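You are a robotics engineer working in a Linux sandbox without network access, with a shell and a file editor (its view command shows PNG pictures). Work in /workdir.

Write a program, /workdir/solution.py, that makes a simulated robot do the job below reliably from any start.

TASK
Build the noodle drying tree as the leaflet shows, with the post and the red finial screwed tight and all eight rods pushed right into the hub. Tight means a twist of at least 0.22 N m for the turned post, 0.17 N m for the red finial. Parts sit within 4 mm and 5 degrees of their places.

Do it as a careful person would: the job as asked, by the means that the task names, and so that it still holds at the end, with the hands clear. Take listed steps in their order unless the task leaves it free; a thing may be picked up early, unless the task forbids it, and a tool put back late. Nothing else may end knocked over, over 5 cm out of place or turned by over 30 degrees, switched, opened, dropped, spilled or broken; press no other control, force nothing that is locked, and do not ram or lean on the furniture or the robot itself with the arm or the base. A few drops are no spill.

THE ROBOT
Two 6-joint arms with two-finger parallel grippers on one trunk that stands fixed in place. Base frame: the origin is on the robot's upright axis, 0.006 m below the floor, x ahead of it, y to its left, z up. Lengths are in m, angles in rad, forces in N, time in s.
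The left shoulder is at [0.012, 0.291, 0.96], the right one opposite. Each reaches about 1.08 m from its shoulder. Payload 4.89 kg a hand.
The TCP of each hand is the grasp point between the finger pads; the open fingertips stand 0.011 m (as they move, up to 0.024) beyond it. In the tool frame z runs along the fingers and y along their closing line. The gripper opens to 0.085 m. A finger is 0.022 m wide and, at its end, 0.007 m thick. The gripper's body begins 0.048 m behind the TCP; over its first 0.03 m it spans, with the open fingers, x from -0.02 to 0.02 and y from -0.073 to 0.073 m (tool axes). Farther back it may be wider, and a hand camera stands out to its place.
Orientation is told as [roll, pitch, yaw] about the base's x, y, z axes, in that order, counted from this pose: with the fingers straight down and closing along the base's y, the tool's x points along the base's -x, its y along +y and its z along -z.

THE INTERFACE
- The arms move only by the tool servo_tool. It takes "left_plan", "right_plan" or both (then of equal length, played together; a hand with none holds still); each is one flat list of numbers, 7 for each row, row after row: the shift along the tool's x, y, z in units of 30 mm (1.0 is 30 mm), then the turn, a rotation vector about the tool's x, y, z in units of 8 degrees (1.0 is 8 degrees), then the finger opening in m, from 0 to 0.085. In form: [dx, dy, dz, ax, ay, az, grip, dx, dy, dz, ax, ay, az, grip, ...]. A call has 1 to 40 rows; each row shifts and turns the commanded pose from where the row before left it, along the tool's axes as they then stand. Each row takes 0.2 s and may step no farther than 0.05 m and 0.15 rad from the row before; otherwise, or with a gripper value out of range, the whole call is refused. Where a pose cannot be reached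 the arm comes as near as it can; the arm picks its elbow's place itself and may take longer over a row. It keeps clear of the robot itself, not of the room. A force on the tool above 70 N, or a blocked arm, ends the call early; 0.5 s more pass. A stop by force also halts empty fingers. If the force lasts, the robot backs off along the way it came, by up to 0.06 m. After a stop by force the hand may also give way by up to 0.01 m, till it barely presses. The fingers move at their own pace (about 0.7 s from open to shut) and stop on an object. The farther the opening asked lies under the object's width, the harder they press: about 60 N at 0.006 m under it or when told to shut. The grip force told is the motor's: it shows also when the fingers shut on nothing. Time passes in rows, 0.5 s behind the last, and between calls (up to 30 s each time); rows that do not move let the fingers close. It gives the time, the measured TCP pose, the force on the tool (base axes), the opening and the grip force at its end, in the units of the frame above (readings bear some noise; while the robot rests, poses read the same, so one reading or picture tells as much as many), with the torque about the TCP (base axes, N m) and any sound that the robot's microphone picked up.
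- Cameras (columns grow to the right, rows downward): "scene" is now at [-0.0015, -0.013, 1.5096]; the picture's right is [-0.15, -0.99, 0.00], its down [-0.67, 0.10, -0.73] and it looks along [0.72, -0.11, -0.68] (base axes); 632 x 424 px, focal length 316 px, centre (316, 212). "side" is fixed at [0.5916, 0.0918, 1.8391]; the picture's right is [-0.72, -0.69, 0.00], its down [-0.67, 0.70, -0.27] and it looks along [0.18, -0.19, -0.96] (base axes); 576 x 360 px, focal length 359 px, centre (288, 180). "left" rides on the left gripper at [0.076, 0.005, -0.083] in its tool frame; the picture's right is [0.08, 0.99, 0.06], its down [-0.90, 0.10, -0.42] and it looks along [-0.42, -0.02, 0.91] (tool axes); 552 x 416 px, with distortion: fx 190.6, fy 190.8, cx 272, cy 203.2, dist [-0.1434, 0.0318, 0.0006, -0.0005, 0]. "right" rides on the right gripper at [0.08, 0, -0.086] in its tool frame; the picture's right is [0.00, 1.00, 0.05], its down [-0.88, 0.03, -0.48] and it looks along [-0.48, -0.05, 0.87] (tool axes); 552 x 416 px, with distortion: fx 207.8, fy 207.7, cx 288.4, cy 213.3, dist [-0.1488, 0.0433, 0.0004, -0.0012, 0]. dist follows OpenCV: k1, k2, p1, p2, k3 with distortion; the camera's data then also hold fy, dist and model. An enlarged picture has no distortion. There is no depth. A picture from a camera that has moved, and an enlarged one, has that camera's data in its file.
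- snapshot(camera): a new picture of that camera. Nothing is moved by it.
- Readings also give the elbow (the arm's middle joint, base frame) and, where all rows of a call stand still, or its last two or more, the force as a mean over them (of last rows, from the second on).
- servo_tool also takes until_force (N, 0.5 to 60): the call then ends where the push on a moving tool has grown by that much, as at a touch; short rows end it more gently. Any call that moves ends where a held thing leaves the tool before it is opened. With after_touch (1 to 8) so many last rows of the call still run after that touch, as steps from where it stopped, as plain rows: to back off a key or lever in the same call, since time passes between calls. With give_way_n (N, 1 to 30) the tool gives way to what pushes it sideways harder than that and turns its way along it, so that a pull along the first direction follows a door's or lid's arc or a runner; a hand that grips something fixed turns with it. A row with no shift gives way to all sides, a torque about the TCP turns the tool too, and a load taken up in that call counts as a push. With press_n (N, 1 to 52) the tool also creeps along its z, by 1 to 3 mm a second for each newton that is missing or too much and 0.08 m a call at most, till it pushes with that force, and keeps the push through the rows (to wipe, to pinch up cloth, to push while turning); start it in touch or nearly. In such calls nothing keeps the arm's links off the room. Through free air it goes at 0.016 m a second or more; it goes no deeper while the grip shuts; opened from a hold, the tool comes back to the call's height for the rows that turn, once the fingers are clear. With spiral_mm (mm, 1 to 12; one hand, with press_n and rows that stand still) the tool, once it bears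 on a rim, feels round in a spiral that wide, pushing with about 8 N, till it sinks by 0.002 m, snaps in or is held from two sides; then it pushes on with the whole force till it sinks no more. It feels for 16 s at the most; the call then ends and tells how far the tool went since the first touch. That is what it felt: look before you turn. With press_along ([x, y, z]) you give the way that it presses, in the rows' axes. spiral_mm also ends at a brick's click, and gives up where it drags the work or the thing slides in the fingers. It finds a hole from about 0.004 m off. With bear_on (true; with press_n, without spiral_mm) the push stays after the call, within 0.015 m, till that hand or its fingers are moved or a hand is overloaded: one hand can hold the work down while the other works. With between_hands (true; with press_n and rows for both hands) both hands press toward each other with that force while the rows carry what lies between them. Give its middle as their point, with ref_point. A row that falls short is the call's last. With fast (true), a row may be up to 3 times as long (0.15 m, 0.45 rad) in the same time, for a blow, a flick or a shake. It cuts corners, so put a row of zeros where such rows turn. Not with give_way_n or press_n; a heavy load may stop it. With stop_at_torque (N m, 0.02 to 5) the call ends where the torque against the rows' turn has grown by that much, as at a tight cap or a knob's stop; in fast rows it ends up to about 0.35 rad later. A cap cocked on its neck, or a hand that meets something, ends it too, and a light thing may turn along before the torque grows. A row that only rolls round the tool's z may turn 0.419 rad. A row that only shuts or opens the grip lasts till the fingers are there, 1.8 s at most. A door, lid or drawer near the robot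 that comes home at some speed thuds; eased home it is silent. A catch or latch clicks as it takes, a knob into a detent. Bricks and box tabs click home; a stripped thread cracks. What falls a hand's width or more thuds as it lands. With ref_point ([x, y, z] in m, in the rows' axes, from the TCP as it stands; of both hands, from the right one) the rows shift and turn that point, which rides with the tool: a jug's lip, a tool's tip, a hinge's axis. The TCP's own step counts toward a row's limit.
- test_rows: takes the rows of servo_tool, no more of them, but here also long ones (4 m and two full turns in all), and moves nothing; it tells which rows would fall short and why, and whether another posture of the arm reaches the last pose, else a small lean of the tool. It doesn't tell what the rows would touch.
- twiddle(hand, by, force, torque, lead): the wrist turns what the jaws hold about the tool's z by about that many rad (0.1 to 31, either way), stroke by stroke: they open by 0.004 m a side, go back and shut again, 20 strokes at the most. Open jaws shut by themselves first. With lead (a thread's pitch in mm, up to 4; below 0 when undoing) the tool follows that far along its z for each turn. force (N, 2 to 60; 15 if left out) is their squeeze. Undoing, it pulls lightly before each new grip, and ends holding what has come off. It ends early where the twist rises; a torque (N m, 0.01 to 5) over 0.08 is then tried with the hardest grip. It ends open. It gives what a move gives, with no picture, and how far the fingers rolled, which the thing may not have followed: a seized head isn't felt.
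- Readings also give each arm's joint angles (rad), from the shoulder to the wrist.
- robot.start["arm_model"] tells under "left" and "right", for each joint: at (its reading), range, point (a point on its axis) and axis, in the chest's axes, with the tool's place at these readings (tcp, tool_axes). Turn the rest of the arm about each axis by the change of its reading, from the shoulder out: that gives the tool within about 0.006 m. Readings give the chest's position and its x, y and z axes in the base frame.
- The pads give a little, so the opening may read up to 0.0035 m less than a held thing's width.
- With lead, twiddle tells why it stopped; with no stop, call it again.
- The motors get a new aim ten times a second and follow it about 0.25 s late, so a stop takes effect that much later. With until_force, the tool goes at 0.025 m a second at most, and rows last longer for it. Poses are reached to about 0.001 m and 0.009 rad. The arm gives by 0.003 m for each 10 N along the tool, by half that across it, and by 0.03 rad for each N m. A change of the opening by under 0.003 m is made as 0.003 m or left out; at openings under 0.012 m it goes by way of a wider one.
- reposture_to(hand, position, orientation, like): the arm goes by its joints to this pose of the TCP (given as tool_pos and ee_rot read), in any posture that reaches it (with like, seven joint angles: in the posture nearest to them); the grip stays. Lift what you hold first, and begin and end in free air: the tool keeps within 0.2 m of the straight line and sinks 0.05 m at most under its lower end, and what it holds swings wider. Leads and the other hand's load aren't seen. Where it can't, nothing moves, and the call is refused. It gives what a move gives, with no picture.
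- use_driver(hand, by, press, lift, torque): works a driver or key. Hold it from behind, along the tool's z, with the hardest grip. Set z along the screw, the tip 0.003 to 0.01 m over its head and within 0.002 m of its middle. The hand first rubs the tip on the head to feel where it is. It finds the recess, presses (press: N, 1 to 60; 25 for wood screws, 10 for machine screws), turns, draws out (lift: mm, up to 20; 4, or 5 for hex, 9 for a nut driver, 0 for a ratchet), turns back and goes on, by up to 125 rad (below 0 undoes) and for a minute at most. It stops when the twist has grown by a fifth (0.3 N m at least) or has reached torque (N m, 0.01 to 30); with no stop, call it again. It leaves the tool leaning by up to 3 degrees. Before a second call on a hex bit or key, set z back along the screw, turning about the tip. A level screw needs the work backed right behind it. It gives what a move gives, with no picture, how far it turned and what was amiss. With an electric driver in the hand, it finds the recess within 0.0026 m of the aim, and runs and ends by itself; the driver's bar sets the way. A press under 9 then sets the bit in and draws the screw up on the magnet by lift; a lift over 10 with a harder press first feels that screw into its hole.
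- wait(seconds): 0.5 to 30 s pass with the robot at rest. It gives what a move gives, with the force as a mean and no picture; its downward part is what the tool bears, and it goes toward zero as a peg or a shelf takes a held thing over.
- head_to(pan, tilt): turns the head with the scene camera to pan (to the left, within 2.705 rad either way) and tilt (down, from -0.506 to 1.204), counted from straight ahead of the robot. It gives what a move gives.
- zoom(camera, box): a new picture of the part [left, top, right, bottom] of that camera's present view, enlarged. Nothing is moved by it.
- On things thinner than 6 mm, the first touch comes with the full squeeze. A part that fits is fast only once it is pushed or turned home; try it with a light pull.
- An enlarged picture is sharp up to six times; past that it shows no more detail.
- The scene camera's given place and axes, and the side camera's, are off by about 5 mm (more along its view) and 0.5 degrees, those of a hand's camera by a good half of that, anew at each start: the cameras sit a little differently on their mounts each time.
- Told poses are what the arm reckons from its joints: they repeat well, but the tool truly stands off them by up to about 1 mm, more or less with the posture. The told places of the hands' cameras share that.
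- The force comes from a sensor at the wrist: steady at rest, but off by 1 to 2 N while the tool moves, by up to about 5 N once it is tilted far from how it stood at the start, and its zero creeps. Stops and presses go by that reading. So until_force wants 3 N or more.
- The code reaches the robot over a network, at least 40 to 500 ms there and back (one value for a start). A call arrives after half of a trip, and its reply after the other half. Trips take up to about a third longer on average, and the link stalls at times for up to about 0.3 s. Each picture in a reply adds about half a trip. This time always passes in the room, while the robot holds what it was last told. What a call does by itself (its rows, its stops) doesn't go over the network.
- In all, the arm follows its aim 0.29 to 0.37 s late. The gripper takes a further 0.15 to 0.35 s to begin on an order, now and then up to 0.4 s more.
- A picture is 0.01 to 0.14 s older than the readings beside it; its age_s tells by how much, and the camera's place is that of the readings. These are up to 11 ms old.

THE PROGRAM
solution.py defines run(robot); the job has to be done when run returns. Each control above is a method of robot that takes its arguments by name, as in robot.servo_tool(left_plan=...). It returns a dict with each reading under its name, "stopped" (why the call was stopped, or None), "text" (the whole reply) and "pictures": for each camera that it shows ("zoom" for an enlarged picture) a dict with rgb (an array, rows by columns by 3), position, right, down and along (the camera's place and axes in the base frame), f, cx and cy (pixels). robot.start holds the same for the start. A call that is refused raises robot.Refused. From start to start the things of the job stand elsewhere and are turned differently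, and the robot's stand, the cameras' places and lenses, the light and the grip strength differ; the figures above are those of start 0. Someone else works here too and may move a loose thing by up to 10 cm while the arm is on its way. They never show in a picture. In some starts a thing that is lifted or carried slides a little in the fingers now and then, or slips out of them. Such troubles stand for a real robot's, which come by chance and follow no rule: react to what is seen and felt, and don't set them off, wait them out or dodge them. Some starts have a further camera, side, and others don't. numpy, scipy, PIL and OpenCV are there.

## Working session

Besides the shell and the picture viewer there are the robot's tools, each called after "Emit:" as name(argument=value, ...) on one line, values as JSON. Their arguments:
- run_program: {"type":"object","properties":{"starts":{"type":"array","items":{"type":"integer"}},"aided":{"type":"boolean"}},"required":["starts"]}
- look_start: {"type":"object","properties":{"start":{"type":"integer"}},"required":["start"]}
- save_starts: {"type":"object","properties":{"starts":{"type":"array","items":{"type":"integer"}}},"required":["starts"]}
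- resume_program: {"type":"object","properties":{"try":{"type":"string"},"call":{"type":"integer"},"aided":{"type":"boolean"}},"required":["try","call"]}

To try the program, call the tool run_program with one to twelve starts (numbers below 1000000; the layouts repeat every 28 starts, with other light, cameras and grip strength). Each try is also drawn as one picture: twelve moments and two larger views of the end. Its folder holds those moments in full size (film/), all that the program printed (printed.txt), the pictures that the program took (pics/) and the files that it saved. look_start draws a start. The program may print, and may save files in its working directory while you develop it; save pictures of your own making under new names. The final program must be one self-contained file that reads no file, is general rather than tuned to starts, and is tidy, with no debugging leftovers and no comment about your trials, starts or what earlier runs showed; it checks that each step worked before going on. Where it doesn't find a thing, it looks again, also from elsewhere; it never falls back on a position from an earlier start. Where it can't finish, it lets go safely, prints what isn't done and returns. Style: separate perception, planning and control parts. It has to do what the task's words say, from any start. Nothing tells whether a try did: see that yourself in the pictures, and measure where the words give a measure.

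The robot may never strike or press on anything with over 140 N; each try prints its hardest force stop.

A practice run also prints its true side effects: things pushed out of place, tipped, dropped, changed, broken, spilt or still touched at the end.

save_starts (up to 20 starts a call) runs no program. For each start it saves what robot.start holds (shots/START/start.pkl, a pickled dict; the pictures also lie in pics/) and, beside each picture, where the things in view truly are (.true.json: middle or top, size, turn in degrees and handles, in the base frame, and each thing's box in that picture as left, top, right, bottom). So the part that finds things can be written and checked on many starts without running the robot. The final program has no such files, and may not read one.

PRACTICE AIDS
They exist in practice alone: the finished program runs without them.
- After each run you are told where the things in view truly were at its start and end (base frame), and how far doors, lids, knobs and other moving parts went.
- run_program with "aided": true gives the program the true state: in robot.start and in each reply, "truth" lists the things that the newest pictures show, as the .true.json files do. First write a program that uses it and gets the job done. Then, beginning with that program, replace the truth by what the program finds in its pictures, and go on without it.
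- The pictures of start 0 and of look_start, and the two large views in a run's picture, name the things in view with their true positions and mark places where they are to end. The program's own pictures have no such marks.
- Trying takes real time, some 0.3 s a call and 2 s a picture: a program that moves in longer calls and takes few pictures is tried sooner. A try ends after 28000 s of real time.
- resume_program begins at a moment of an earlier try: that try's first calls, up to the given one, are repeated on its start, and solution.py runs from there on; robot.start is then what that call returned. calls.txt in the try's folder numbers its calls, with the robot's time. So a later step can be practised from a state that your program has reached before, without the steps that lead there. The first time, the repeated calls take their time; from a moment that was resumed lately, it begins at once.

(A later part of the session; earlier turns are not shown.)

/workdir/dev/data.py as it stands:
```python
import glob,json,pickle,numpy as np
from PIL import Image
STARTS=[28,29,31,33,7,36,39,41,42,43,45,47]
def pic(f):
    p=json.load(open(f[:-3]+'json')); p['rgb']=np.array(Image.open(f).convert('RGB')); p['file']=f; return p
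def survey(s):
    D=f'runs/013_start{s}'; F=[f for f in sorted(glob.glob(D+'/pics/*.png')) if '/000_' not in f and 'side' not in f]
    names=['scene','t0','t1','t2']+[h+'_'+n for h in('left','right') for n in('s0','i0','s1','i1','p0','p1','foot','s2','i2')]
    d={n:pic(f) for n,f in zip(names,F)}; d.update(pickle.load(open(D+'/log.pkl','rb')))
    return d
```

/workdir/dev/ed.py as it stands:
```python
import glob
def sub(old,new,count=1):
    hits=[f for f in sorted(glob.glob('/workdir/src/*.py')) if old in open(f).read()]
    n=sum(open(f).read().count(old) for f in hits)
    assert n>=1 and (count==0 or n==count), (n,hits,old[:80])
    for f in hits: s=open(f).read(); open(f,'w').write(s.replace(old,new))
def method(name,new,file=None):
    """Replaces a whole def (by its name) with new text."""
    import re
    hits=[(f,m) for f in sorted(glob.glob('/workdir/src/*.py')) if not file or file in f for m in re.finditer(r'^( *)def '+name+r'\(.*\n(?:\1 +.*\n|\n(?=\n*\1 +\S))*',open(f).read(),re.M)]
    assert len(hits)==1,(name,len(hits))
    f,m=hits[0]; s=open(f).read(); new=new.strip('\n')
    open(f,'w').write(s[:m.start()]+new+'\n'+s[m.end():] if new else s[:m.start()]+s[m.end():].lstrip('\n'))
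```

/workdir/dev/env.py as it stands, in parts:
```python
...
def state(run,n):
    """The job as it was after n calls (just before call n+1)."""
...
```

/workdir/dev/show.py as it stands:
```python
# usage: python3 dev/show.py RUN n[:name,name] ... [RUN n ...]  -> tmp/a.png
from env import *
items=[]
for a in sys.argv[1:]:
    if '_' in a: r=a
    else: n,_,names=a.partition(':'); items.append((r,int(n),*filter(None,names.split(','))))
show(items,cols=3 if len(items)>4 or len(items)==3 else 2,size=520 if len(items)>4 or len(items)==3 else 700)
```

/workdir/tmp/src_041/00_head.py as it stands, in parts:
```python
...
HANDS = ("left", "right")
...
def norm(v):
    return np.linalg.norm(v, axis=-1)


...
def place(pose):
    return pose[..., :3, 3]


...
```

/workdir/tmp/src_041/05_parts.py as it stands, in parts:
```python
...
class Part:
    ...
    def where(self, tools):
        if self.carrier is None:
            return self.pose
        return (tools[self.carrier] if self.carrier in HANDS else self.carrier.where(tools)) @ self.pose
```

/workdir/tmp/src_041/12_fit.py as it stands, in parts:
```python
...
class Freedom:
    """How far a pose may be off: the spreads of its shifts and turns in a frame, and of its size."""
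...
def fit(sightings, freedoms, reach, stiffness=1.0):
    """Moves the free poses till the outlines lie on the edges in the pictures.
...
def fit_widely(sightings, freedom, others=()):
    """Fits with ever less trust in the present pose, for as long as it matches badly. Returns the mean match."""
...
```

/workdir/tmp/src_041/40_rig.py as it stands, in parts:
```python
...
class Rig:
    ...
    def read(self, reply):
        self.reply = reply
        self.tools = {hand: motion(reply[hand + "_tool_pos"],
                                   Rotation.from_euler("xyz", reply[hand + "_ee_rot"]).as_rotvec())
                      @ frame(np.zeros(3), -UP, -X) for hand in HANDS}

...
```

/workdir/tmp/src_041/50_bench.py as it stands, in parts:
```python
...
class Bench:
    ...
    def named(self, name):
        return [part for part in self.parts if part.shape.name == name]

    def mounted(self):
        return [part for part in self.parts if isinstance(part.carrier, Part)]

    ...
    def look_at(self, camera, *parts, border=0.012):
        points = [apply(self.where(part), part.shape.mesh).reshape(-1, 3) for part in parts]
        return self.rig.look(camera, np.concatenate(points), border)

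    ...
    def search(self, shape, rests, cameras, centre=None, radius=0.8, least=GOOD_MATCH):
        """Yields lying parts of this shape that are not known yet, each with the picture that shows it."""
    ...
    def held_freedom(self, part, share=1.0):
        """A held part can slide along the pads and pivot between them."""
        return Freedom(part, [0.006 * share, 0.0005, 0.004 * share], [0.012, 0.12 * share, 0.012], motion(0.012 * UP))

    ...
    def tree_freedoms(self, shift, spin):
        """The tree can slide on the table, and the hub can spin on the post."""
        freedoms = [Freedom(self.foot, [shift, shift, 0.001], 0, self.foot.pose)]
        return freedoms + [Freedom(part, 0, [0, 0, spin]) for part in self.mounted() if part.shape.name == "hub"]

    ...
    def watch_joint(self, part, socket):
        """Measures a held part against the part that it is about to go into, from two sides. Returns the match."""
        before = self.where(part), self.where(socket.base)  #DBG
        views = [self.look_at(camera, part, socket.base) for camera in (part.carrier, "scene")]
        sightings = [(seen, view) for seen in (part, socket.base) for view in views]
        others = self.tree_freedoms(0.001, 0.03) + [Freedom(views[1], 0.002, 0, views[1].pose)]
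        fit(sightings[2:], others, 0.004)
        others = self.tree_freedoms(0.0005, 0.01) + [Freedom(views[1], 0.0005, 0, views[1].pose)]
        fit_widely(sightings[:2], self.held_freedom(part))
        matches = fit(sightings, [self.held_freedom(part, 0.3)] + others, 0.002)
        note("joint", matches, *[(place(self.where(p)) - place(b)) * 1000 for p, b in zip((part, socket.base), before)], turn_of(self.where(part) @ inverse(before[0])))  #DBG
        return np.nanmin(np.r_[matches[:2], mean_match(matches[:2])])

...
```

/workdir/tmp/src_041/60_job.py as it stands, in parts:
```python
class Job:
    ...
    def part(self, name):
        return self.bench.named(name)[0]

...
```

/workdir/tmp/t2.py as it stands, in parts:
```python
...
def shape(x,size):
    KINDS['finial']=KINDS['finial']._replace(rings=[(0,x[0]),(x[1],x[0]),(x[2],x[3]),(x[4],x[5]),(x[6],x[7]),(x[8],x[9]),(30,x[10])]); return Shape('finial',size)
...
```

View /workdir/tmp/a.png

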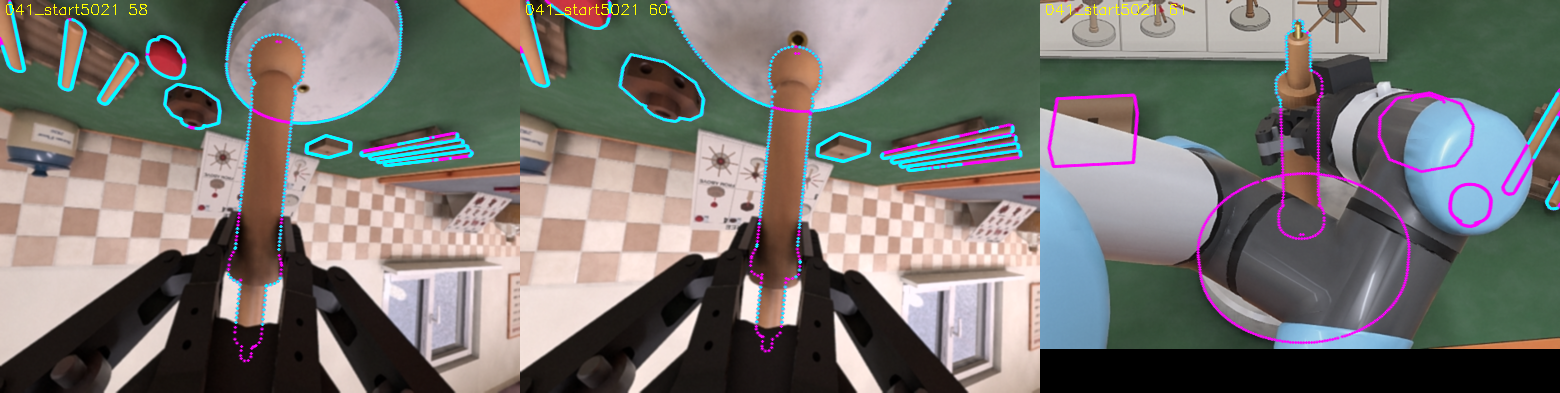

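```bash
cd /workdir && cat dev/vs.py; grep -h "\] joint" runs/04[01]_*/log.txt runs/036_*/log.txt | grep nan | wc -l;  grep -h "\] joint" runs/04[01]_*/log.txt runs/036_*/log.txt | wc -l; grep "\] joint" runs/04[01]_*/log.txt runs/036_*/log.txt | grep "nan\]" | cut -c6-150
```

```text
# usage: python3 dev/vs.py RUN... -> belief minus truth (mm) of hub and held rod at each rod joint, and how the push ended
import sys,re,pickle; sys.path.insert(0,'dev')
from env import *
for run in sys.argv[1:]:
    st,C=pickle.load(open(f'runs/{run}/record.pkl','rb')); S=pickle.load(open(f'runs/{run}/states.pkl','rb'))
    L=open(f'runs/{run}/log.txt').read().split('\n'); print(run)
    j=state(run,60)
    for k,l in enumerate(L):
        m=re.match(r'\[(\d+)\] joint',l)
        if not m: continue
        n=int(m[1]); P=S[n]['parts']
        for i in range(n-1,0,-1):
            if 'left_tool_pos' in C[i][2]: j.rig.read(C[i][2]); break
        def W(i):
            c=P[i][3]; return P[i][2] if c is None else (j.rig.tools[c] if c in HANDS else W(c))@P[i][2]
        held=[i for i,p in enumerate(P) if p[3] in HANDS]
        if not held or P[held[0]][0]!='rod': continue
        T=C[n-1][2]['truth']+C[n-2][2]['truth']; rod=W(held[0]); hub=W(2)
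        th=[t for t in T if 'hub' in t['name']]; tr=min((t for t in T if t['name']=='drying rod'),key=lambda t:norm(np.array(t['centre'])-place(rod)))
        a=axis(rod)*np.sign(axis(rod)@(place(hub)-place(rod)))
        p=[x for x in L[k+1:k+5] if ' push ' in x]
        print(n,'hub',np.round((place(hub)-th[0]['centre'])*1000,1) if th else None,'yaw',round(float(wrap(np.degrees(bearing(axis(hub,0)))-th[0]['yaw'],45)),1) if th else None,'rod',np.round((place(rod)-tr['centre'])*1000,1),'tip up',round(a[2]*85,1),'tilt',tr['tilt'],'span',round((tr['foot_top_z'][1]-tr['foot_top_z'][0])*1000),'brg',round(np.degrees(bearing(-a))),re.search(r'push (\[.*?\])',p[-1])[1] if p else '')
48
415
040_start21/log.txt:[439] joint [0.9 0.8 1.  nan] [-0.024  0.226  0.128] [ 0.049 -0.296  1.056] [ 0.001 -0.002  0.001]
040_start22/log.txt:[361] joint [0.9 1.  1.  nan] [-0.619  0.144  0.15 ] [-0.005 -0.013 -0.305] [-0.    -0.004  0.   ]
040_start48/log.txt:[301] joint [0.9 0.9 1.  nan] [-0.176  0.293 -0.292] [-0.022 -0.22   0.067] [-0.    -0.001 -0.001]
040_start49/log.txt:[313] joint [0.9 0.9 1.  nan] [-0.2 -0.2 -2.2] [ 0.149 -0.182 -0.365] [-0.007  0.028 -0.   ]
040_start49/log.txt:[378] joint [0.9 1.  1.  nan] [ 0.6  1.3 -1.3] [0.376 0.129 0.076] [0.009 0.002 0.009]
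040_start51/log.txt:[366] joint [0.8 0.7 1.  nan] [ 0.035  1.003 -0.317] [ 0.189  0.837 -0.958] [ 0.004  0.004 -0.001]
040_start51/log.txt:[370] joint [0.9 0.7 1.  nan] [-0.783  0.403 -0.34 ] [ 0.023  0.091 -0.259] [0.    0.001 0.002]
040_start51/log.txt:[374] joint [0.9 0.7 1.  nan] [ 0.3  1.1 -1.4] [-0.002  0.129  0.052] [0.011 0.011 0.006]
040_start51/log.txt:[394] joint [0.8 0.9 1.  nan] [-0.2  0.6 -2.4] [-0.264 -0.188 -0.32 ] [-0.001  0.032  0.013]
040_start52/log.txt:[322] joint [ 1.  1.  1. nan] [-0.543  0.628 -1.008] [ 0.35   0.445 -0.356] [0.001 0.002 0.002]
040_start53/log.txt:[60] joint [0.9 0.8 1.  nan] [-1.9 -0.8  0.1] [ 0.149  0.021 -0.002] [ 0.01  -0.026  0.   ]
040_start53/log.txt:[407] joint [0.9 nan 0.9 nan] [ 0.125 -0.125  0.121] [ 0.507 -0.223 -0.295] [-0.004 -0.001 -0.004]
040_start54/log.txt:[351] joint [0.9 0.9 1.  nan] [0.169 0.029 0.338] [ 0.021 -0.065  0.369] [-0.001  0.003  0.001]
041_start5007/log.txt:[88] joint [0.8 0.9 1.  nan] [-1.3 -0.5  0.9] [ 0.33  -0.066  0.09 ] [ 0.012 -0.021  0.001]
041_start5007/log.txt:[428] joint [0.9 0.9 1.  nan] [-0.498  0.696  0.157] [-0.277 -0.113  0.68 ] [0.002 0.001 0.   ]
041_start5018/log.txt:[405] joint [0.9 0.9 1.  nan] [ 0.6 -0.2  3.4] [-0.332 -0.178  0.641] [ 0.001 -0.032 -0.003]
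041_start5019/log.txt:[416] joint [0.8 0.7 1.  nan] [-1.243  1.142  1.191] [ 0.048 -0.289 -0.225] [-0.012  0.017 -0.024]
041_start5020/log.txt:[493] joint [0.9 0.6 1.  nan] [-0.045 -0.434  0.622] [-0.054 -0.16   0.065] [-0.002 -0.004 -0.006]
041_start5020/log.txt:[497] joint [0.9 0.9 1.  nan] [-0.463  0.279 -0.239] [-0.151 -0.027 -0.133] [-0.001 -0.001 -0.003]
041_start5021/log.txt:[61] joint [0.8 1.  1.  nan] [ 2.9  1.5 -3.8] [-0.049  0.199  0.253] [0.001 0.003 0.002]
041_start5021/log.txt:[72] joint [0.8 1.  1.  nan] [ 3.6  1.2 -3.9] [0.417 0.249 0.302] [ 0.002 -0.005 -0.   ]
041_start5021/log.txt:[89] joint [0.8 1.  1.  nan] [ 2.6  1.4 -3.5] [-0.027  0.793  0.611] [ 0.002 -0.005  0.002]
041_start5021/log.txt:[366] joint [ 1.  1.  1. nan] [-0.3  0.  -1.3] [ 0.14  -0.569 -0.86 ] [-0.005  0.014 -0.004]
041_start5022/log.txt:[342] joint [1.  0.6 1.  nan] [-0.8  0.1 -2.2] [ 0.044  0.257 -0.28 ] [-0.004  0.021 -0.   ]
041_start5022/log.txt:[346] joint [1.  0.6 1.  nan] [-0.495  0.091 -0.832] [-0.09   0.08  -0.123] [-0.001  0.007 -0.   ]
041_start5022/log.txt:[350] joint [1.  0.6 1.  nan] [-0.113 -0.118  0.072] [ 0.149  0.206 -0.2  ] [ 0.    -0.003 -0.001]
041_start5023/log.txt:[389] joint [0.9 0.9 0.9 nan] [-1.2  1.2  2.2] [-0.03  -0.081  0.242] [-0.004 -0.036  0.01 ]
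041_start5026/log.txt:[349] joint [0.9 0.9 1.  nan] [ 3.7  0.6 -3.6] [-0.063 -0.05   0.208] [-0.035 -0.092 -0.044]
041_start5032/log.txt:[448] joint [0.9 1.  1.  nan] [-0.105  0.751 -0.71 ] [ 0.247 -0.05  -0.297] [0.003 0.003 0.004]
041_start5036/log.txt:[433] joint [0.9 0.9 0.9 nan] [-0.119  0.067  0.094] [ 0.022  0.017 -0.084] [-0.    -0.005  0.003]
036_start127/log.txt:[398] joint [0.9 0.9 1.  nan] [-0.222 -0.009  0.456] [-0.073 -0.117  0.366] [ 0.    -0.009 -0.001]
036_start127/log.txt:[423] joint [0.8 1.  1.  nan] [-0.382  0.046  0.009] [-0.253  0.656 -0.654] [0.001 0.002 0.006]
036_start128/log.txt:[405] joint [0.9 1.  1.  nan] [-0.226  0.459 -0.43 ] [-0.174  0.458  0.045] [0.001 0.001 0.002]
036_start129/log.txt:[325] joint [0.9 0.9 0.9 nan] [-0.323  0.259 -0.564] [-0.006  0.36   0.222] [0.001 0.002 0.005]
036_start131/log.txt:[56] joint [0.9 0.9 1.  nan] [-1.4 -0.1 -0.8] [ 0.078  0.126 -0.025] [ 0.008 -0.024 -0.   ]
036_start144/log.txt:[56] joint [0.8 1.  1.  nan] [-4.8 -2.7  1.1] [ 0.036 -0.052  0.193] [ 0.014 -0.03   0.001]
```

```bash
cd /workdir && cat > dev/vs2.py <<'E'
# usage: python3 dev/vs2.py NAME PREFIX... -> belief minus truth (mm) of the held part's middle before/after each joint fit
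import sys,re,pickle; sys.path.insert(0,'dev')
from env import *
name=sys.argv[1]
for d in sorted(sum([glob.glob(f'runs/{p}*') for p in sys.argv[2:]],[])):
    run=d[5:]
    try: st,C=pickle.load(open(f'runs/{run}/record.pkl','rb')); S=pickle.load(open(f'runs/{run}/states.pkl','rb'))
    except Exception: continue
    if not st.get('truth'): continue
    L=open(f'runs/{run}/log.txt').read().split('\n')
    j=state(run,40)
    for k,l in enumerate(L):
        m=re.match(r'\[(\d+)\] joint (\[.*?\])',l)
        if not m: continue
        n=int(m[1])
        for i in range(n-1,0,-1):
            if 'left_tool_pos' in C[i][2]: j.rig.read(C[i][2]); break
        def W(P,i):
            c=P[i][3]; return P[i][2] if c is None else (j.rig.tools[c] if c in HANDS else W(P,c))@P[i][2]
        P=S[n]['parts']; P0=S[n-2]['parts']
        held=[i for i,p in enumerate(P) if p[3] in HANDS]
        if not held or P[held[0]][0]!=name: continue
        T=C[n-1][2]['truth']+C[n-2][2]['truth']
        tr=[t for t in T if name in t['name'] and 'block' not in t['name']][0]; tf=[t for t in T if 'foot' in t['name']]
        p=[x for x in L[k+1:k+4] if ' push ' in x]
        print(run,n,m[2],'before',np.round((place(W(P0,held[0]))-tr['centre'])*1000,1),'after',np.round((place(W(P,held[0]))-tr['centre'])*1000,1),'foot',np.round((place(W(P,0))-tf[0]['centre'])*1000,1) if tf else '', 'tilt',tr['tilt'],re.search(r'push (\[.*?\])',p[-1])[1] if p else '')
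E
python3 dev/vs2.py post 036 040 041
```

```text
036_start127 105 [0.89  0.919 1.    1.   ] before [ 0.2  0.4 -0.5] after [-0.1 -0.2 -0.5] foot [0.7 0.5 0.2] tilt 0 [-0.7 -0.   5.2]
036_start128 83 [0.913 0.932 0.993 1.   ] before [ 0.8 -0.6 -0.3] after [-0.1 -1.3 -0.6] foot [ 1.  -1.2  0.2] tilt 0 [-0.9  0.1  6.2]
036_start129 57 [0.872 0.874 1.    0.993] before [ 0.2  0.3 -0. ] after [ 0.2  0.2 -0.9] foot [0.3 0.3 0.2] tilt 1 [ 0.3 -0.1  4.1]
036_start130 56 [0.962 1.    1.    1.   ] before [1.4 0.8 1.2] after [0.9 1.  0.4] foot [0.3 0.8 0.8] tilt 1 [0.3 0.6 4.2]
036_start131 56 [0.9 0.9 1.  nan] before [0.6 0.4 1. ] after [-0.8  0.4  0.2] foot [ 1.1  1.  -0.2] tilt 0 [-0.3  0.3  4.9]
036_start140 58 [0.96  0.947 0.991 1.   ] before [ 0.3  0.1 -0.1] after [ 0.   0.1 -0.1] foot [0.5 0.4 1. ] tilt 0 [-0.1  0.1  4.1]
036_start141 56 [0.846 0.944 0.987 0.993] before [2.3 1.  1.5] after [2.1 0.9 1.6] foot [2.8 1.2 1.2] tilt 1 [-0.2 -0.1  5.3]
036_start142 67 [0.885 0.963 0.995 0.991] before [ 0.6 -0.8 -0.2] after [ 0.4 -0.5 -0.1] foot [ 0.6 -0.5  0. ] tilt 0 [-0.1  0.4  4.3]
036_start143 56 [0.935 0.915 1.    0.995] before [ 1.6  1.2 -1.5] after [ 1.8  1.1 -1.3] foot [ 0.4  1.2 -0.5] tilt 1 [ 2.  -0.6  3.7]
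036_start144 56 [0.8 1.  1.  nan] before [2.6 1.7 0.2] after [-2.2 -1.   1.3] foot [1.2 0.7 0.1] tilt 1 [-1.6 -0.4  5.9]
036_start145 67 [0.9 nan 1.  1. ] before [ 0.9 -0.3 -0.9] after [ 1.7 -0.1 -1.1] foot [ 0.6 -0.2 -0.6] tilt 1 [0.4 0.3 4.9]
040_start21 61 [0.995 1.    0.994 1.   ] before [ 1.  -0.1 -0.3] after [ 0.8 -0.1 -0.1] foot [-0.3  0.8 -0.9] tilt 1 [ 3.1 -0.1  7.1]
040_start22 71 [ 1. nan  1.  1.] before [ 1.4  0.1 -1.7] after [ 1.7  0.2 -1.5] foot [-0.6  0.5  0.2] tilt 1 [2.  0.3 3.6]
040_start48 85 [0.876 0.889 1.    1.   ] before [-1.   2.7 -0.4] after [-1.9  1.  -0.4] foot [-1.3  1.   0.2] tilt 1 [-0.3  0.1  5.1]
040_start49 60 [0.931 1.    0.986 1.   ] before [ 1.8  0.1 -0.8] after [ 1.4 -0.  -0.9] foot [ 0.3  0.5 -0.4] tilt 0 [1.4 0.2 4.7]
040_start50 72 [0.9 nan 1.  1. ] before [1.4 0.  0.2] after [ 3.1  0.5 -1.9] foot [0.4 0.6 0.2] tilt 0 [1.3 0.  2.9]
040_start51 73 [0.76  0.955 1.    1.   ] before [-1.  -0.7 -1.1] after [-0.4  0.3 -0.6] foot [ 0.3 -0.3  0.8] tilt 1 [0.  0.4 3.8]
040_start52 60 [0.914 0.929 0.983 0.994] before [ 1.3 -0.5  0.5] after [ 0.6 -0.4 -0.7] foot [ 0.7 -0.7  0.7] tilt 0 [-0.2  0.1  3.8]
040_start53 60 [0.9 0.8 1.  nan] before [ 1.4  1.8 -0.6] after [-0.6  1.  -0.5] foot [0.9 1.5 0.6] tilt 1 [0.  0.  5.7]
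040_start54 61 [0.895 0.471 1.    0.96 ] before [-0.8  2.  -0.3] after [-0.4  0.8 -0.3] foot [-0.6  0.2  0.7] tilt 1 
040_start54 65 [0.891 0.529 1.    0.96 ] before [-0.8  0.6  0.2] after [-0.4  0.7  0.9] foot [-0.4  0.6  0.9] tilt 0 [-0.   0.1  5.6]
040_start54 69 [0.938 0.546 1.    0.953] before [0.3 0.9 0.5] after [-0.   0.3  0.2] foot [-0.7  0.2  0.7] tilt 0 [-0.   0.1  5.6]
040_start55 84 [0.903 0.974 1.    1.   ] before [ 2.3  1.2 -0.8] after [ 0.9  1.3 -0.7] foot [ 0.4  0.4 -0.5] tilt 0 [ 0.   0.  10.6]
041_start5007 88 [0.8 0.9 1.  nan] before [ 1.2  1.1 -0.3] after [-0.1  0.6  0.6] foot [1.6 0.2 0.4] tilt 0 [-0.2  0.1  4.7]
041_start5018 74 [0.896 1.    0.979 1.   ] before [-0.4 -1.1  0.4] after [ 2.5  0.1 -0.7] foot [ 1.4 -0.5  1.3] tilt 1 [1.4 0.2 3.9]
041_start5019 73 [0.904 0.986 0.968 0.996] before [0.3 1.3 0.1] after [-0.1  0.6 -0.2] foot [-0.3  0.4  0.2] tilt 0 [ 0.4 -0.2  5.3]
041_start5020 72 [0.925 0.902 0.995 1.   ] before [1.2 0.3 0. ] after [ 0.7  0.1 -0.5] foot [ 0.6 -0.3  0.8] tilt 0 [-0.2 -0.   4.9]
041_start5021 61 [0.8 1.  1.  nan] before [ 1.1 -0.5  0.5] after [ 4.   1.  -3.3] foot [ 0.2 -0.3  0.9] tilt 0 [-0.1  0.2  8.2]
041_start5021 72 [0.8 1.  1.  nan] before [ 0.9 -0.3  0.2] after [ 4.5  0.9 -3.6] foot [ 0.1 -0.4  0.9] tilt 1 [-0.9 -0.2  8.3]
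041_start5021 89 [0.8 1.  1.  nan] before [1.2 0.1 0.4] after [ 3.7  1.4 -3.1] foot [0.1 0.1 1. ] tilt 0 [2.5 0.9 2.1]
041_start5022 72 [ 1. nan  1.  1.] before [1.2 1.4 0.3] after [1.4 1.3 0.1] foot [0.3 2.2 1.1] tilt 1 [ 1.8 -1.3  4.2]
041_start5023 71 [0.9 nan 1.  1. ] before [ 1.1 -0.3 -0. ] after [ 1.2 -0.4  0.2] foot [ 0.8 -0.5  0.7] tilt 1 [ 0.3 -0.1  6.5]
041_start5025 73 [0.79  0.908 1.    0.856] before [ 2.3 -2.  -1.2] after [-0.3 -1.   0. ] foot [ 0.2 -1.3  1.5] tilt 0 [-0.2  0.1  4.6]
041_start5028 60 [0.97  0.933 1.    1.   ] before [ 0.   0.4 -0.7] after [-0.1 -0.  -0.7] foot [ 0.4 -0.1  0.4] tilt 0 [-0.6 -0.3  6.1]
041_start5032 107 [0.921 0.908 0.995 1.   ] before [ 1.2  1.8 -1.3] after [ 0.7  1.4 -0.7] foot [0.6 0.5 0.5] tilt 1 [-0.1  0.   5. ]
041_start5036 111 [0.862 0.93  0.991 0.96 ] before [ 0.6  1.5 -0.4] after [0.3 1.1 0.1] foot [0.7 0.9 0.9] tilt 0 [-0.5  0.1  4.2]
```

```bash
cd /workdir && cat > dev/jv.py <<'E'
# replay watch_joint variants on joints whose base the scene camera did not see
import sys,re,pickle; sys.path.insert(0,'dev')
from env import *
def v0(b,part,base,views):
    sightings = [(seen, view) for seen in (part, base) for view in views]
    others = b.tree_freedoms(0.001, 0.03) + [Freedom(views[1], 0.002, 0, views[1].pose)]
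    fit(sightings[2:], others, 0.004)
    others = b.tree_freedoms(0.0005, 0.01) + [Freedom(views[1], 0.0005, 0, views[1].pose)]
    fit_widely(sightings[:2], b.held_freedom(part))
    return fit(sightings, [b.held_freedom(part, 0.3)] + others, 0.002)
def v1(b,part,base,views,s=0.0015):
    sightings = [(seen, view) for seen in (part, base) for view in views]
    others = b.tree_freedoms(0.001, 0.03) + [Freedom(views[1], 0.002, 0, views[1].pose)]
    fit(sightings[2:], others, 0.004)
    fit_widely(sightings[:2], b.held_freedom(part), others[-1:])
    return fit(sightings, [b.held_freedom(part, 0.3)] + b.tree_freedoms(0.0005, 0.01)+others[-1:], 0.002)
def v2(b,part,base,views):
    # anchor the scene view on everything mounted and the foot
    sightings = [(seen, view) for seen in (part, base) for view in views]
    extra=[(p,views[1]) for p in b.mounted() if p is not base]
    others = b.tree_freedoms(0.001, 0.03) + [Freedom(views[1], 0.002, 0, views[1].pose)]
    fit(sightings[2:]+extra, others, 0.004)
    others = b.tree_freedoms(0.0005, 0.01) + [Freedom(views[1], 0.0005, 0, views[1].pose)]
    fit_widely(sightings[:2], b.held_freedom(part))
    return fit(sightings, [b.held_freedom(part, 0.3)] + others, 0.002)
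for d in sorted(sum([glob.glob(f'runs/{p}*') for p in sys.argv[1:]],[])):
    run=d[5:]
    L=open(f'runs/{run}/log.txt').read().split('\n')
    for k,l in enumerate(L):
        m=re.match(r'\[(\d+)\] joint (\[[^\]]*nan\])',l)
        if not m: continue
        n=int(m[1]); out=''
        for v in (v0,v1,v2):
            j=state(run,n-2); b=j.bench; part=b.held()[0]; C=j.rig.robot.calls
            base=b.foot if part.shape.name=='post' else b.named('hub')[0] if part.shape.name!='hub' else b.named('post')[0]
            views=[b.look_at(c,part,base) for c in (part.carrier,'scene')]
            mt=v(b,part,base,views)
            T=C[n-1][2]['truth']+C[n-2][2]['truth']
            def err(p):
                w=place(b.where(p)); return w-min((np.array(t['centre']) for t in T if p.shape.name in t['name'] and 'block' not in t['name'] and 'rack' not in t['name']),key=lambda c:norm(c-w))
            out+='  '+str(np.round((err(part)-err(base))*1000,1))+' %.2f'%mt[0]
        print(run,n,part.shape.name,out,flush=True)
E
timeout 570 python3 dev/jv.py 041 036_start131 036_start144 040_start53 040_start49
```

```text
036_start131 56 post   [-1.9 -0.6  0.4] 0.94  [-1.1 -0.3  0.4] 0.92  [-1.9 -0.6  0.4] 0.94
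036_start144 56 post   [-3.4 -1.8  0.2] 0.82  [-1.  -0.3 -0.4] 0.93  [-3.4 -1.8  0.2] 0.82
040_start49 313 rod   [-0.1 -0.9 -1.4] 0.95  [-0.1 -0.8 -0.8] 0.95  [-0.1 -0.8 -0.5] 0.96
040_start49 378 rod   [ 0.2  0.2 -0.9] 0.91  [ 0.1  0.1 -0.7] 0.92  [ 0.  -0.2 -0.5] 0.91
040_start53 60 post   [-1.5 -0.4 -1.2] 0.88  [-1.3 -0.3 -1.2] 0.88  [-1.5 -0.4 -1.2] 0.88
040_start53 407 rod   [ 0.  -0.5  0.7] 0.90  [ 0.  -0.5  0.7] 0.90  [ 0.1 -0.5  0.6] 0.90
041_start5007 88 post   [-1.8  0.4  0.2] 0.84  [-1.1  0.8  0.2] 0.85  [-1.8  0.4  0.2] 0.84
041_start5007 428 rod   [-0.4  1.  -1.1] 0.88  [-0.4  1.2 -1.7] 0.87  [-0.7  0.7  0.3] 0.87
041_start5018 405 rod   [-0.  -0.2  0.7] 0.93  [-0.5  0.  -0.7] 0.96  [-0.2 -0.  -0.1] 0.96
041_start5019 416 rod   [-0.2  2.9  3.2] 0.76  [ 0.7 -0.   0.3] 0.90  [ 0.7 -0.1  0.2] 0.85
041_start5020 493 rod   [-0.  -1.5  2. ] 0.93  [-0.  -1.5  2. ] 0.93  [ 0.  -0.3  0.4] 0.91
041_start5020 497 rod   [-0.1 -1.1  1.4] 0.93  [-0.  -1.3  1.7] 0.92  [ 0.2  2.7 -3.8] 0.57
041_start5021 61 post   [ 3.8  1.3 -4.2] 0.82  [ 0.1 -0.4 -0.4] 0.90  [ 3.8  1.3 -4.2] 0.82
041_start5021 72 post   [ 4.4  1.3 -4.5] 0.80  [ 0.7 -0.4 -0.8] 0.91  [ 4.4  1.3 -4.5] 0.80
041_start5021 89 post   [ 3.6  1.3 -4.1] 0.84  [ 0.4 -0.1 -0.8] 0.91  [ 3.6  1.3 -4.1] 0.84
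041_start5021 366 rod   [-0.1  0.3 -1. ] 0.96  [-0.1  0.2 -0.3] 0.95  [-0.2  0.2  0.3] 0.96
041_start5022 342 rod   [-0.2 -0.2 -1.9] 0.96  [-0.1 -0.3 -0.8] 0.97  [ 0.7  0.1 12.7] 0.53
041_start5022 346 rod   [-0.4 -0.2 -1.8] 0.96  [-0.3 -0.3 -0.2] 0.97  [ 0.2 -0.9 13.1] 0.55
041_start5022 350 rod   [-0.4 -0.2 -1.4] 0.96  [-0.3 -0.3  0.1] 0.96  [-0.  -1.  12.8] 0.62
041_start5023 389 rod   [-1.7  1.3  2.1] 0.94  [-1.2  0.6  0.4] 0.95  [-1.   0.2 -0.6] 0.95Traceback (most recent call last):
  File "/workdir/dev/jv.py", line 41, in <module>
    out+='  '+str(np.round((err(part)-err(base))*1000,1))+' %.2f'%mt[0]
                            ~~~^^^^^^
  File "/workdir/dev/jv.py", line 40, in err
    w=place(b.where(p)); return w-min((np.array(t['centre']) for t in T if p.shape.name in t['name'] and 'block' not in t['name'] and 'rack' not in t['name']),key=lambda c:norm(c-w))
                                  ~~~^^^^^^^^^^^^^^^^^^^^^^^^^^^^^^^^^^^^^^^^^^^^^^^^^^^^^^^^^^^^^^^^^^^^^^^^^^^^^^^^^^^^^^^^^^^^^^^^^^^^^^^^^^^^^^^^^^^^^^^^^^^^^^^^^^^^^^^^^^^^^^^^^
ValueError: min() iterable argument is empty
```

```bash
cd /workdir && cat > dev/jv2.py <<'E'
import sys,re,pickle; sys.path.insert(0,'dev')
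from env import *
def v0(b,part,base,views):
    sightings = [(seen, view) for seen in (part, base) for view in views]
    others = b.tree_freedoms(0.001, 0.03) + [Freedom(views[1], 0.002, 0, views[1].pose)]
    fit(sightings[2:], others, 0.004)
    others = b.tree_freedoms(0.0005, 0.01) + [Freedom(views[1], 0.0005, 0, views[1].pose)]
    fit_widely(sightings[:2], b.held_freedom(part))
    return fit(sightings, [b.held_freedom(part, 0.3)] + others, 0.002)
def v4(b,part,base,views):
    sightings = [(seen, view) for seen in (part, base) for view in views]
    _,anchor=fit(sightings[2:], b.tree_freedoms(0.001, 0.03) + [Freedom(views[1], 0.002, 0, views[1].pose)], 0.004)
    slack=Freedom(views[1], 0.0005 if anchor>0.5 else 0.002, 0, views[1].pose)
    fit_widely(sightings[:2], b.held_freedom(part),[slack])
    return fit(sightings, [b.held_freedom(part, 0.3),slack] + b.tree_freedoms(0.0005, 0.01), 0.002)
def v5(b,part,base,views):
    sightings = [(seen, view) for seen in (part, base) for view in views]
    _,anchor=fit(sightings[2:], b.tree_freedoms(0.001, 0.03) + [Freedom(views[1], 0.002, 0, views[1].pose)], 0.004)
    slack=Freedom(views[1], 0.0002 if anchor>0.5 else 0.002, 0, views[1].pose)
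    fit_widely(sightings[:2], b.held_freedom(part),[slack])
    return fit(sightings, [b.held_freedom(part, 0.3),slack] + b.tree_freedoms(0.0005, 0.01), 0.002)
R=[]
for d in sorted(sum([glob.glob(f'runs/{p}*') for p in sys.argv[2:]],[])):
    run=d[5:]
    L=open(f'runs/{run}/log.txt').read().split('\n')
    for k,l in enumerate(L):
        m=re.match(r'\[(\d+)\] joint (\[[^\]]*\])',l)
        if not m: continue
        n=int(m[1]); row=[]
        try:
          for v in (v0,v4,v5):
            j=state(run,n-2); b=j.bench; part=b.held()[0]; C=j.rig.robot.calls
            base=b.foot if part.shape.name=='post' else b.named('hub')[0] if part.shape.name!='hub' else b.named('post')[0]
            views=[b.look_at(c,part,base) for c in (part.carrier,'scene')]
            mt=v(b,part,base,views)
            T=C[n-1][2]['truth']+C[n-2][2]['truth']
            def err(p):
                w=place(b.where(p)); return w-min((np.array(t['centre']) for t in T if p.shape.name in t['name'] and 'block' not in t['name'] and 'rack' not in t['name']),key=lambda c:norm(c-w))
            row.append(np.r_[(err(part)-err(base))*1000,mt])
        except ValueError: continue
        R.append((run,n,part.shape.name,np.array(row)))
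    pickle.dump(R,open(sys.argv[1],'wb'))
E
(timeout 560 python3 dev/jv2.py tmp/jv_a.pkl 041 &  timeout 560 python3 dev/jv2.py tmp/jv_b.pkl 040 ; wait)
python3 - <<'E'
import pickle,numpy as np
np.set_printoptions(precision=2,suppress=True,linewidth=200)
R=pickle.load(open('/workdir/tmp/jv_a.pkl','rb'))+pickle.load(open('/workdir/tmp/jv_b.pkl','rb'))
for name in('post','hub','finial','rod'):
  for hid in (False,True):
    A=np.array([r[3] for r in R if r[2]==name and np.isnan(r[3][0,6])==hid])
    if not len(A): continue
    e=np.linalg.norm(A[:,:,:3],axis=-1); e=e[e.min(1)<20]
    print(name,hid,len(e),'rms',np.sqrt((e**2).mean(0)),'p90',np.percentile(e,90,axis=0),'max',e.max(0))
E
```

```text
post False 17 rms [1.54 1.53 1.57] p90 [2.48 2.41 2.45] max [2.87 2.87 2.85]
post True 5 rms [4.78 1.21 1.21] p90 [6.21 1.6  1.6 ] max [6.46 1.74 1.74]
hub False 21 rms [0.75 0.74 0.78] p90 [1.03 1.02 1.11] max [1.41 1.41 1.38]
finial False 18 rms [0.88 0.88 0.88] p90 [1.31 1.31 1.3 ] max [1.57 1.6  1.57]
rod False 140 rms [1.14 1.06 1.13] p90 [1.24 1.24 1.29] max [6.85 6.85 6.84]
rod True 22 rms [1.71 1.13 1.13] p90 [2.42 2.03 2.03] max [4.32 2.47 2.47]
```

```bash
cd /workdir && python3 - <<'E'
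import sys; sys.path.insert(0,'dev')
from ed import *
sub('''        others = self.tree_freedoms(0.001, 0.03) + [Freedom(views[1], 0.002, 0, views[1].pose)]
        fit(sightings[2:], others, 0.004)
        others = self.tree_freedoms(0.0005, 0.01) + [Freedom(views[1], 0.0005, 0, views[1].pose)]
        fit_widely(sightings[:2], self.held_freedom(part))
        matches = fit(sightings, [self.held_freedom(part, 0.3)] + others, 0.002)
''','''        freedoms = self.tree_freedoms(0.001, 0.03) + [Freedom(views[1], 0.002, 0, views[1].pose)]
        anchored = fit(sightings[2:], freedoms, 0.004)[1] > 0.5  # the far view is only exact next to what it shows
        slack = Freedom(views[1], 0.0005 if anchored else 0.002, 0, views[1].pose)
        fit_widely(sightings[:2], self.held_freedom(part), [slack])
        matches = fit(sightings, [self.held_freedom(part, 0.3), slack] + self.tree_freedoms(0.0005, 0.01), 0.002)
''')
E
python3 dev/show.py 041_start5032 457 462 && dev/lg 041_start5032 465 490 170
```

```text
[465] TROUBLE the fingers met something beside the rod
[476] inspect [0.932 0.956 1.    0.981 0.975 0.974] [0.807 0.238 0.754]
[476] offsets -0.1/-0.0 -0.1/0.0 0.2/-0.2 1.5/1.1 1.2/0.9 -0.2/1.1 -2.0/0.9 -1.6/1.1 0.4/0.8 1.9/0.7
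[476] rod costs [4.1]
[476] take rod left cost 4.087 at [-0.015  0.003 -0.017] [ 0.976 -0.172  0.131] tool [ 0.164 -0.143 -0.976]
[478] lying rod 1 [ 1.5 -1.7 -0. ]
[480] reach left [ 1.5 -1.7 -0. ] [ 0.252 -0.259 -0.514] None
[481] closed -0.0001705 23.9 [ 0.8 -1.7 -0.9]
[483] held rod 0.9617 [ 0.044 -0.157  1.051] [ 0.    -0.    -0.001]
[483] mounting cost -0.2014 [-0.117  0.104 -0.988]
[485] tree [0.7 nan 1. ] [-0.796  1.131  0.253]
[486] held rod 0.9401 [-0.678 -0.191  0.205] [ 0.001 -0.006  0.   ]
[489] joint [0.927 0.996 0.978 0.974] [-0.453 -0.069  0.482] [-0.13  -0.103  0.019] [-0.014 -0.002  0.003]
```

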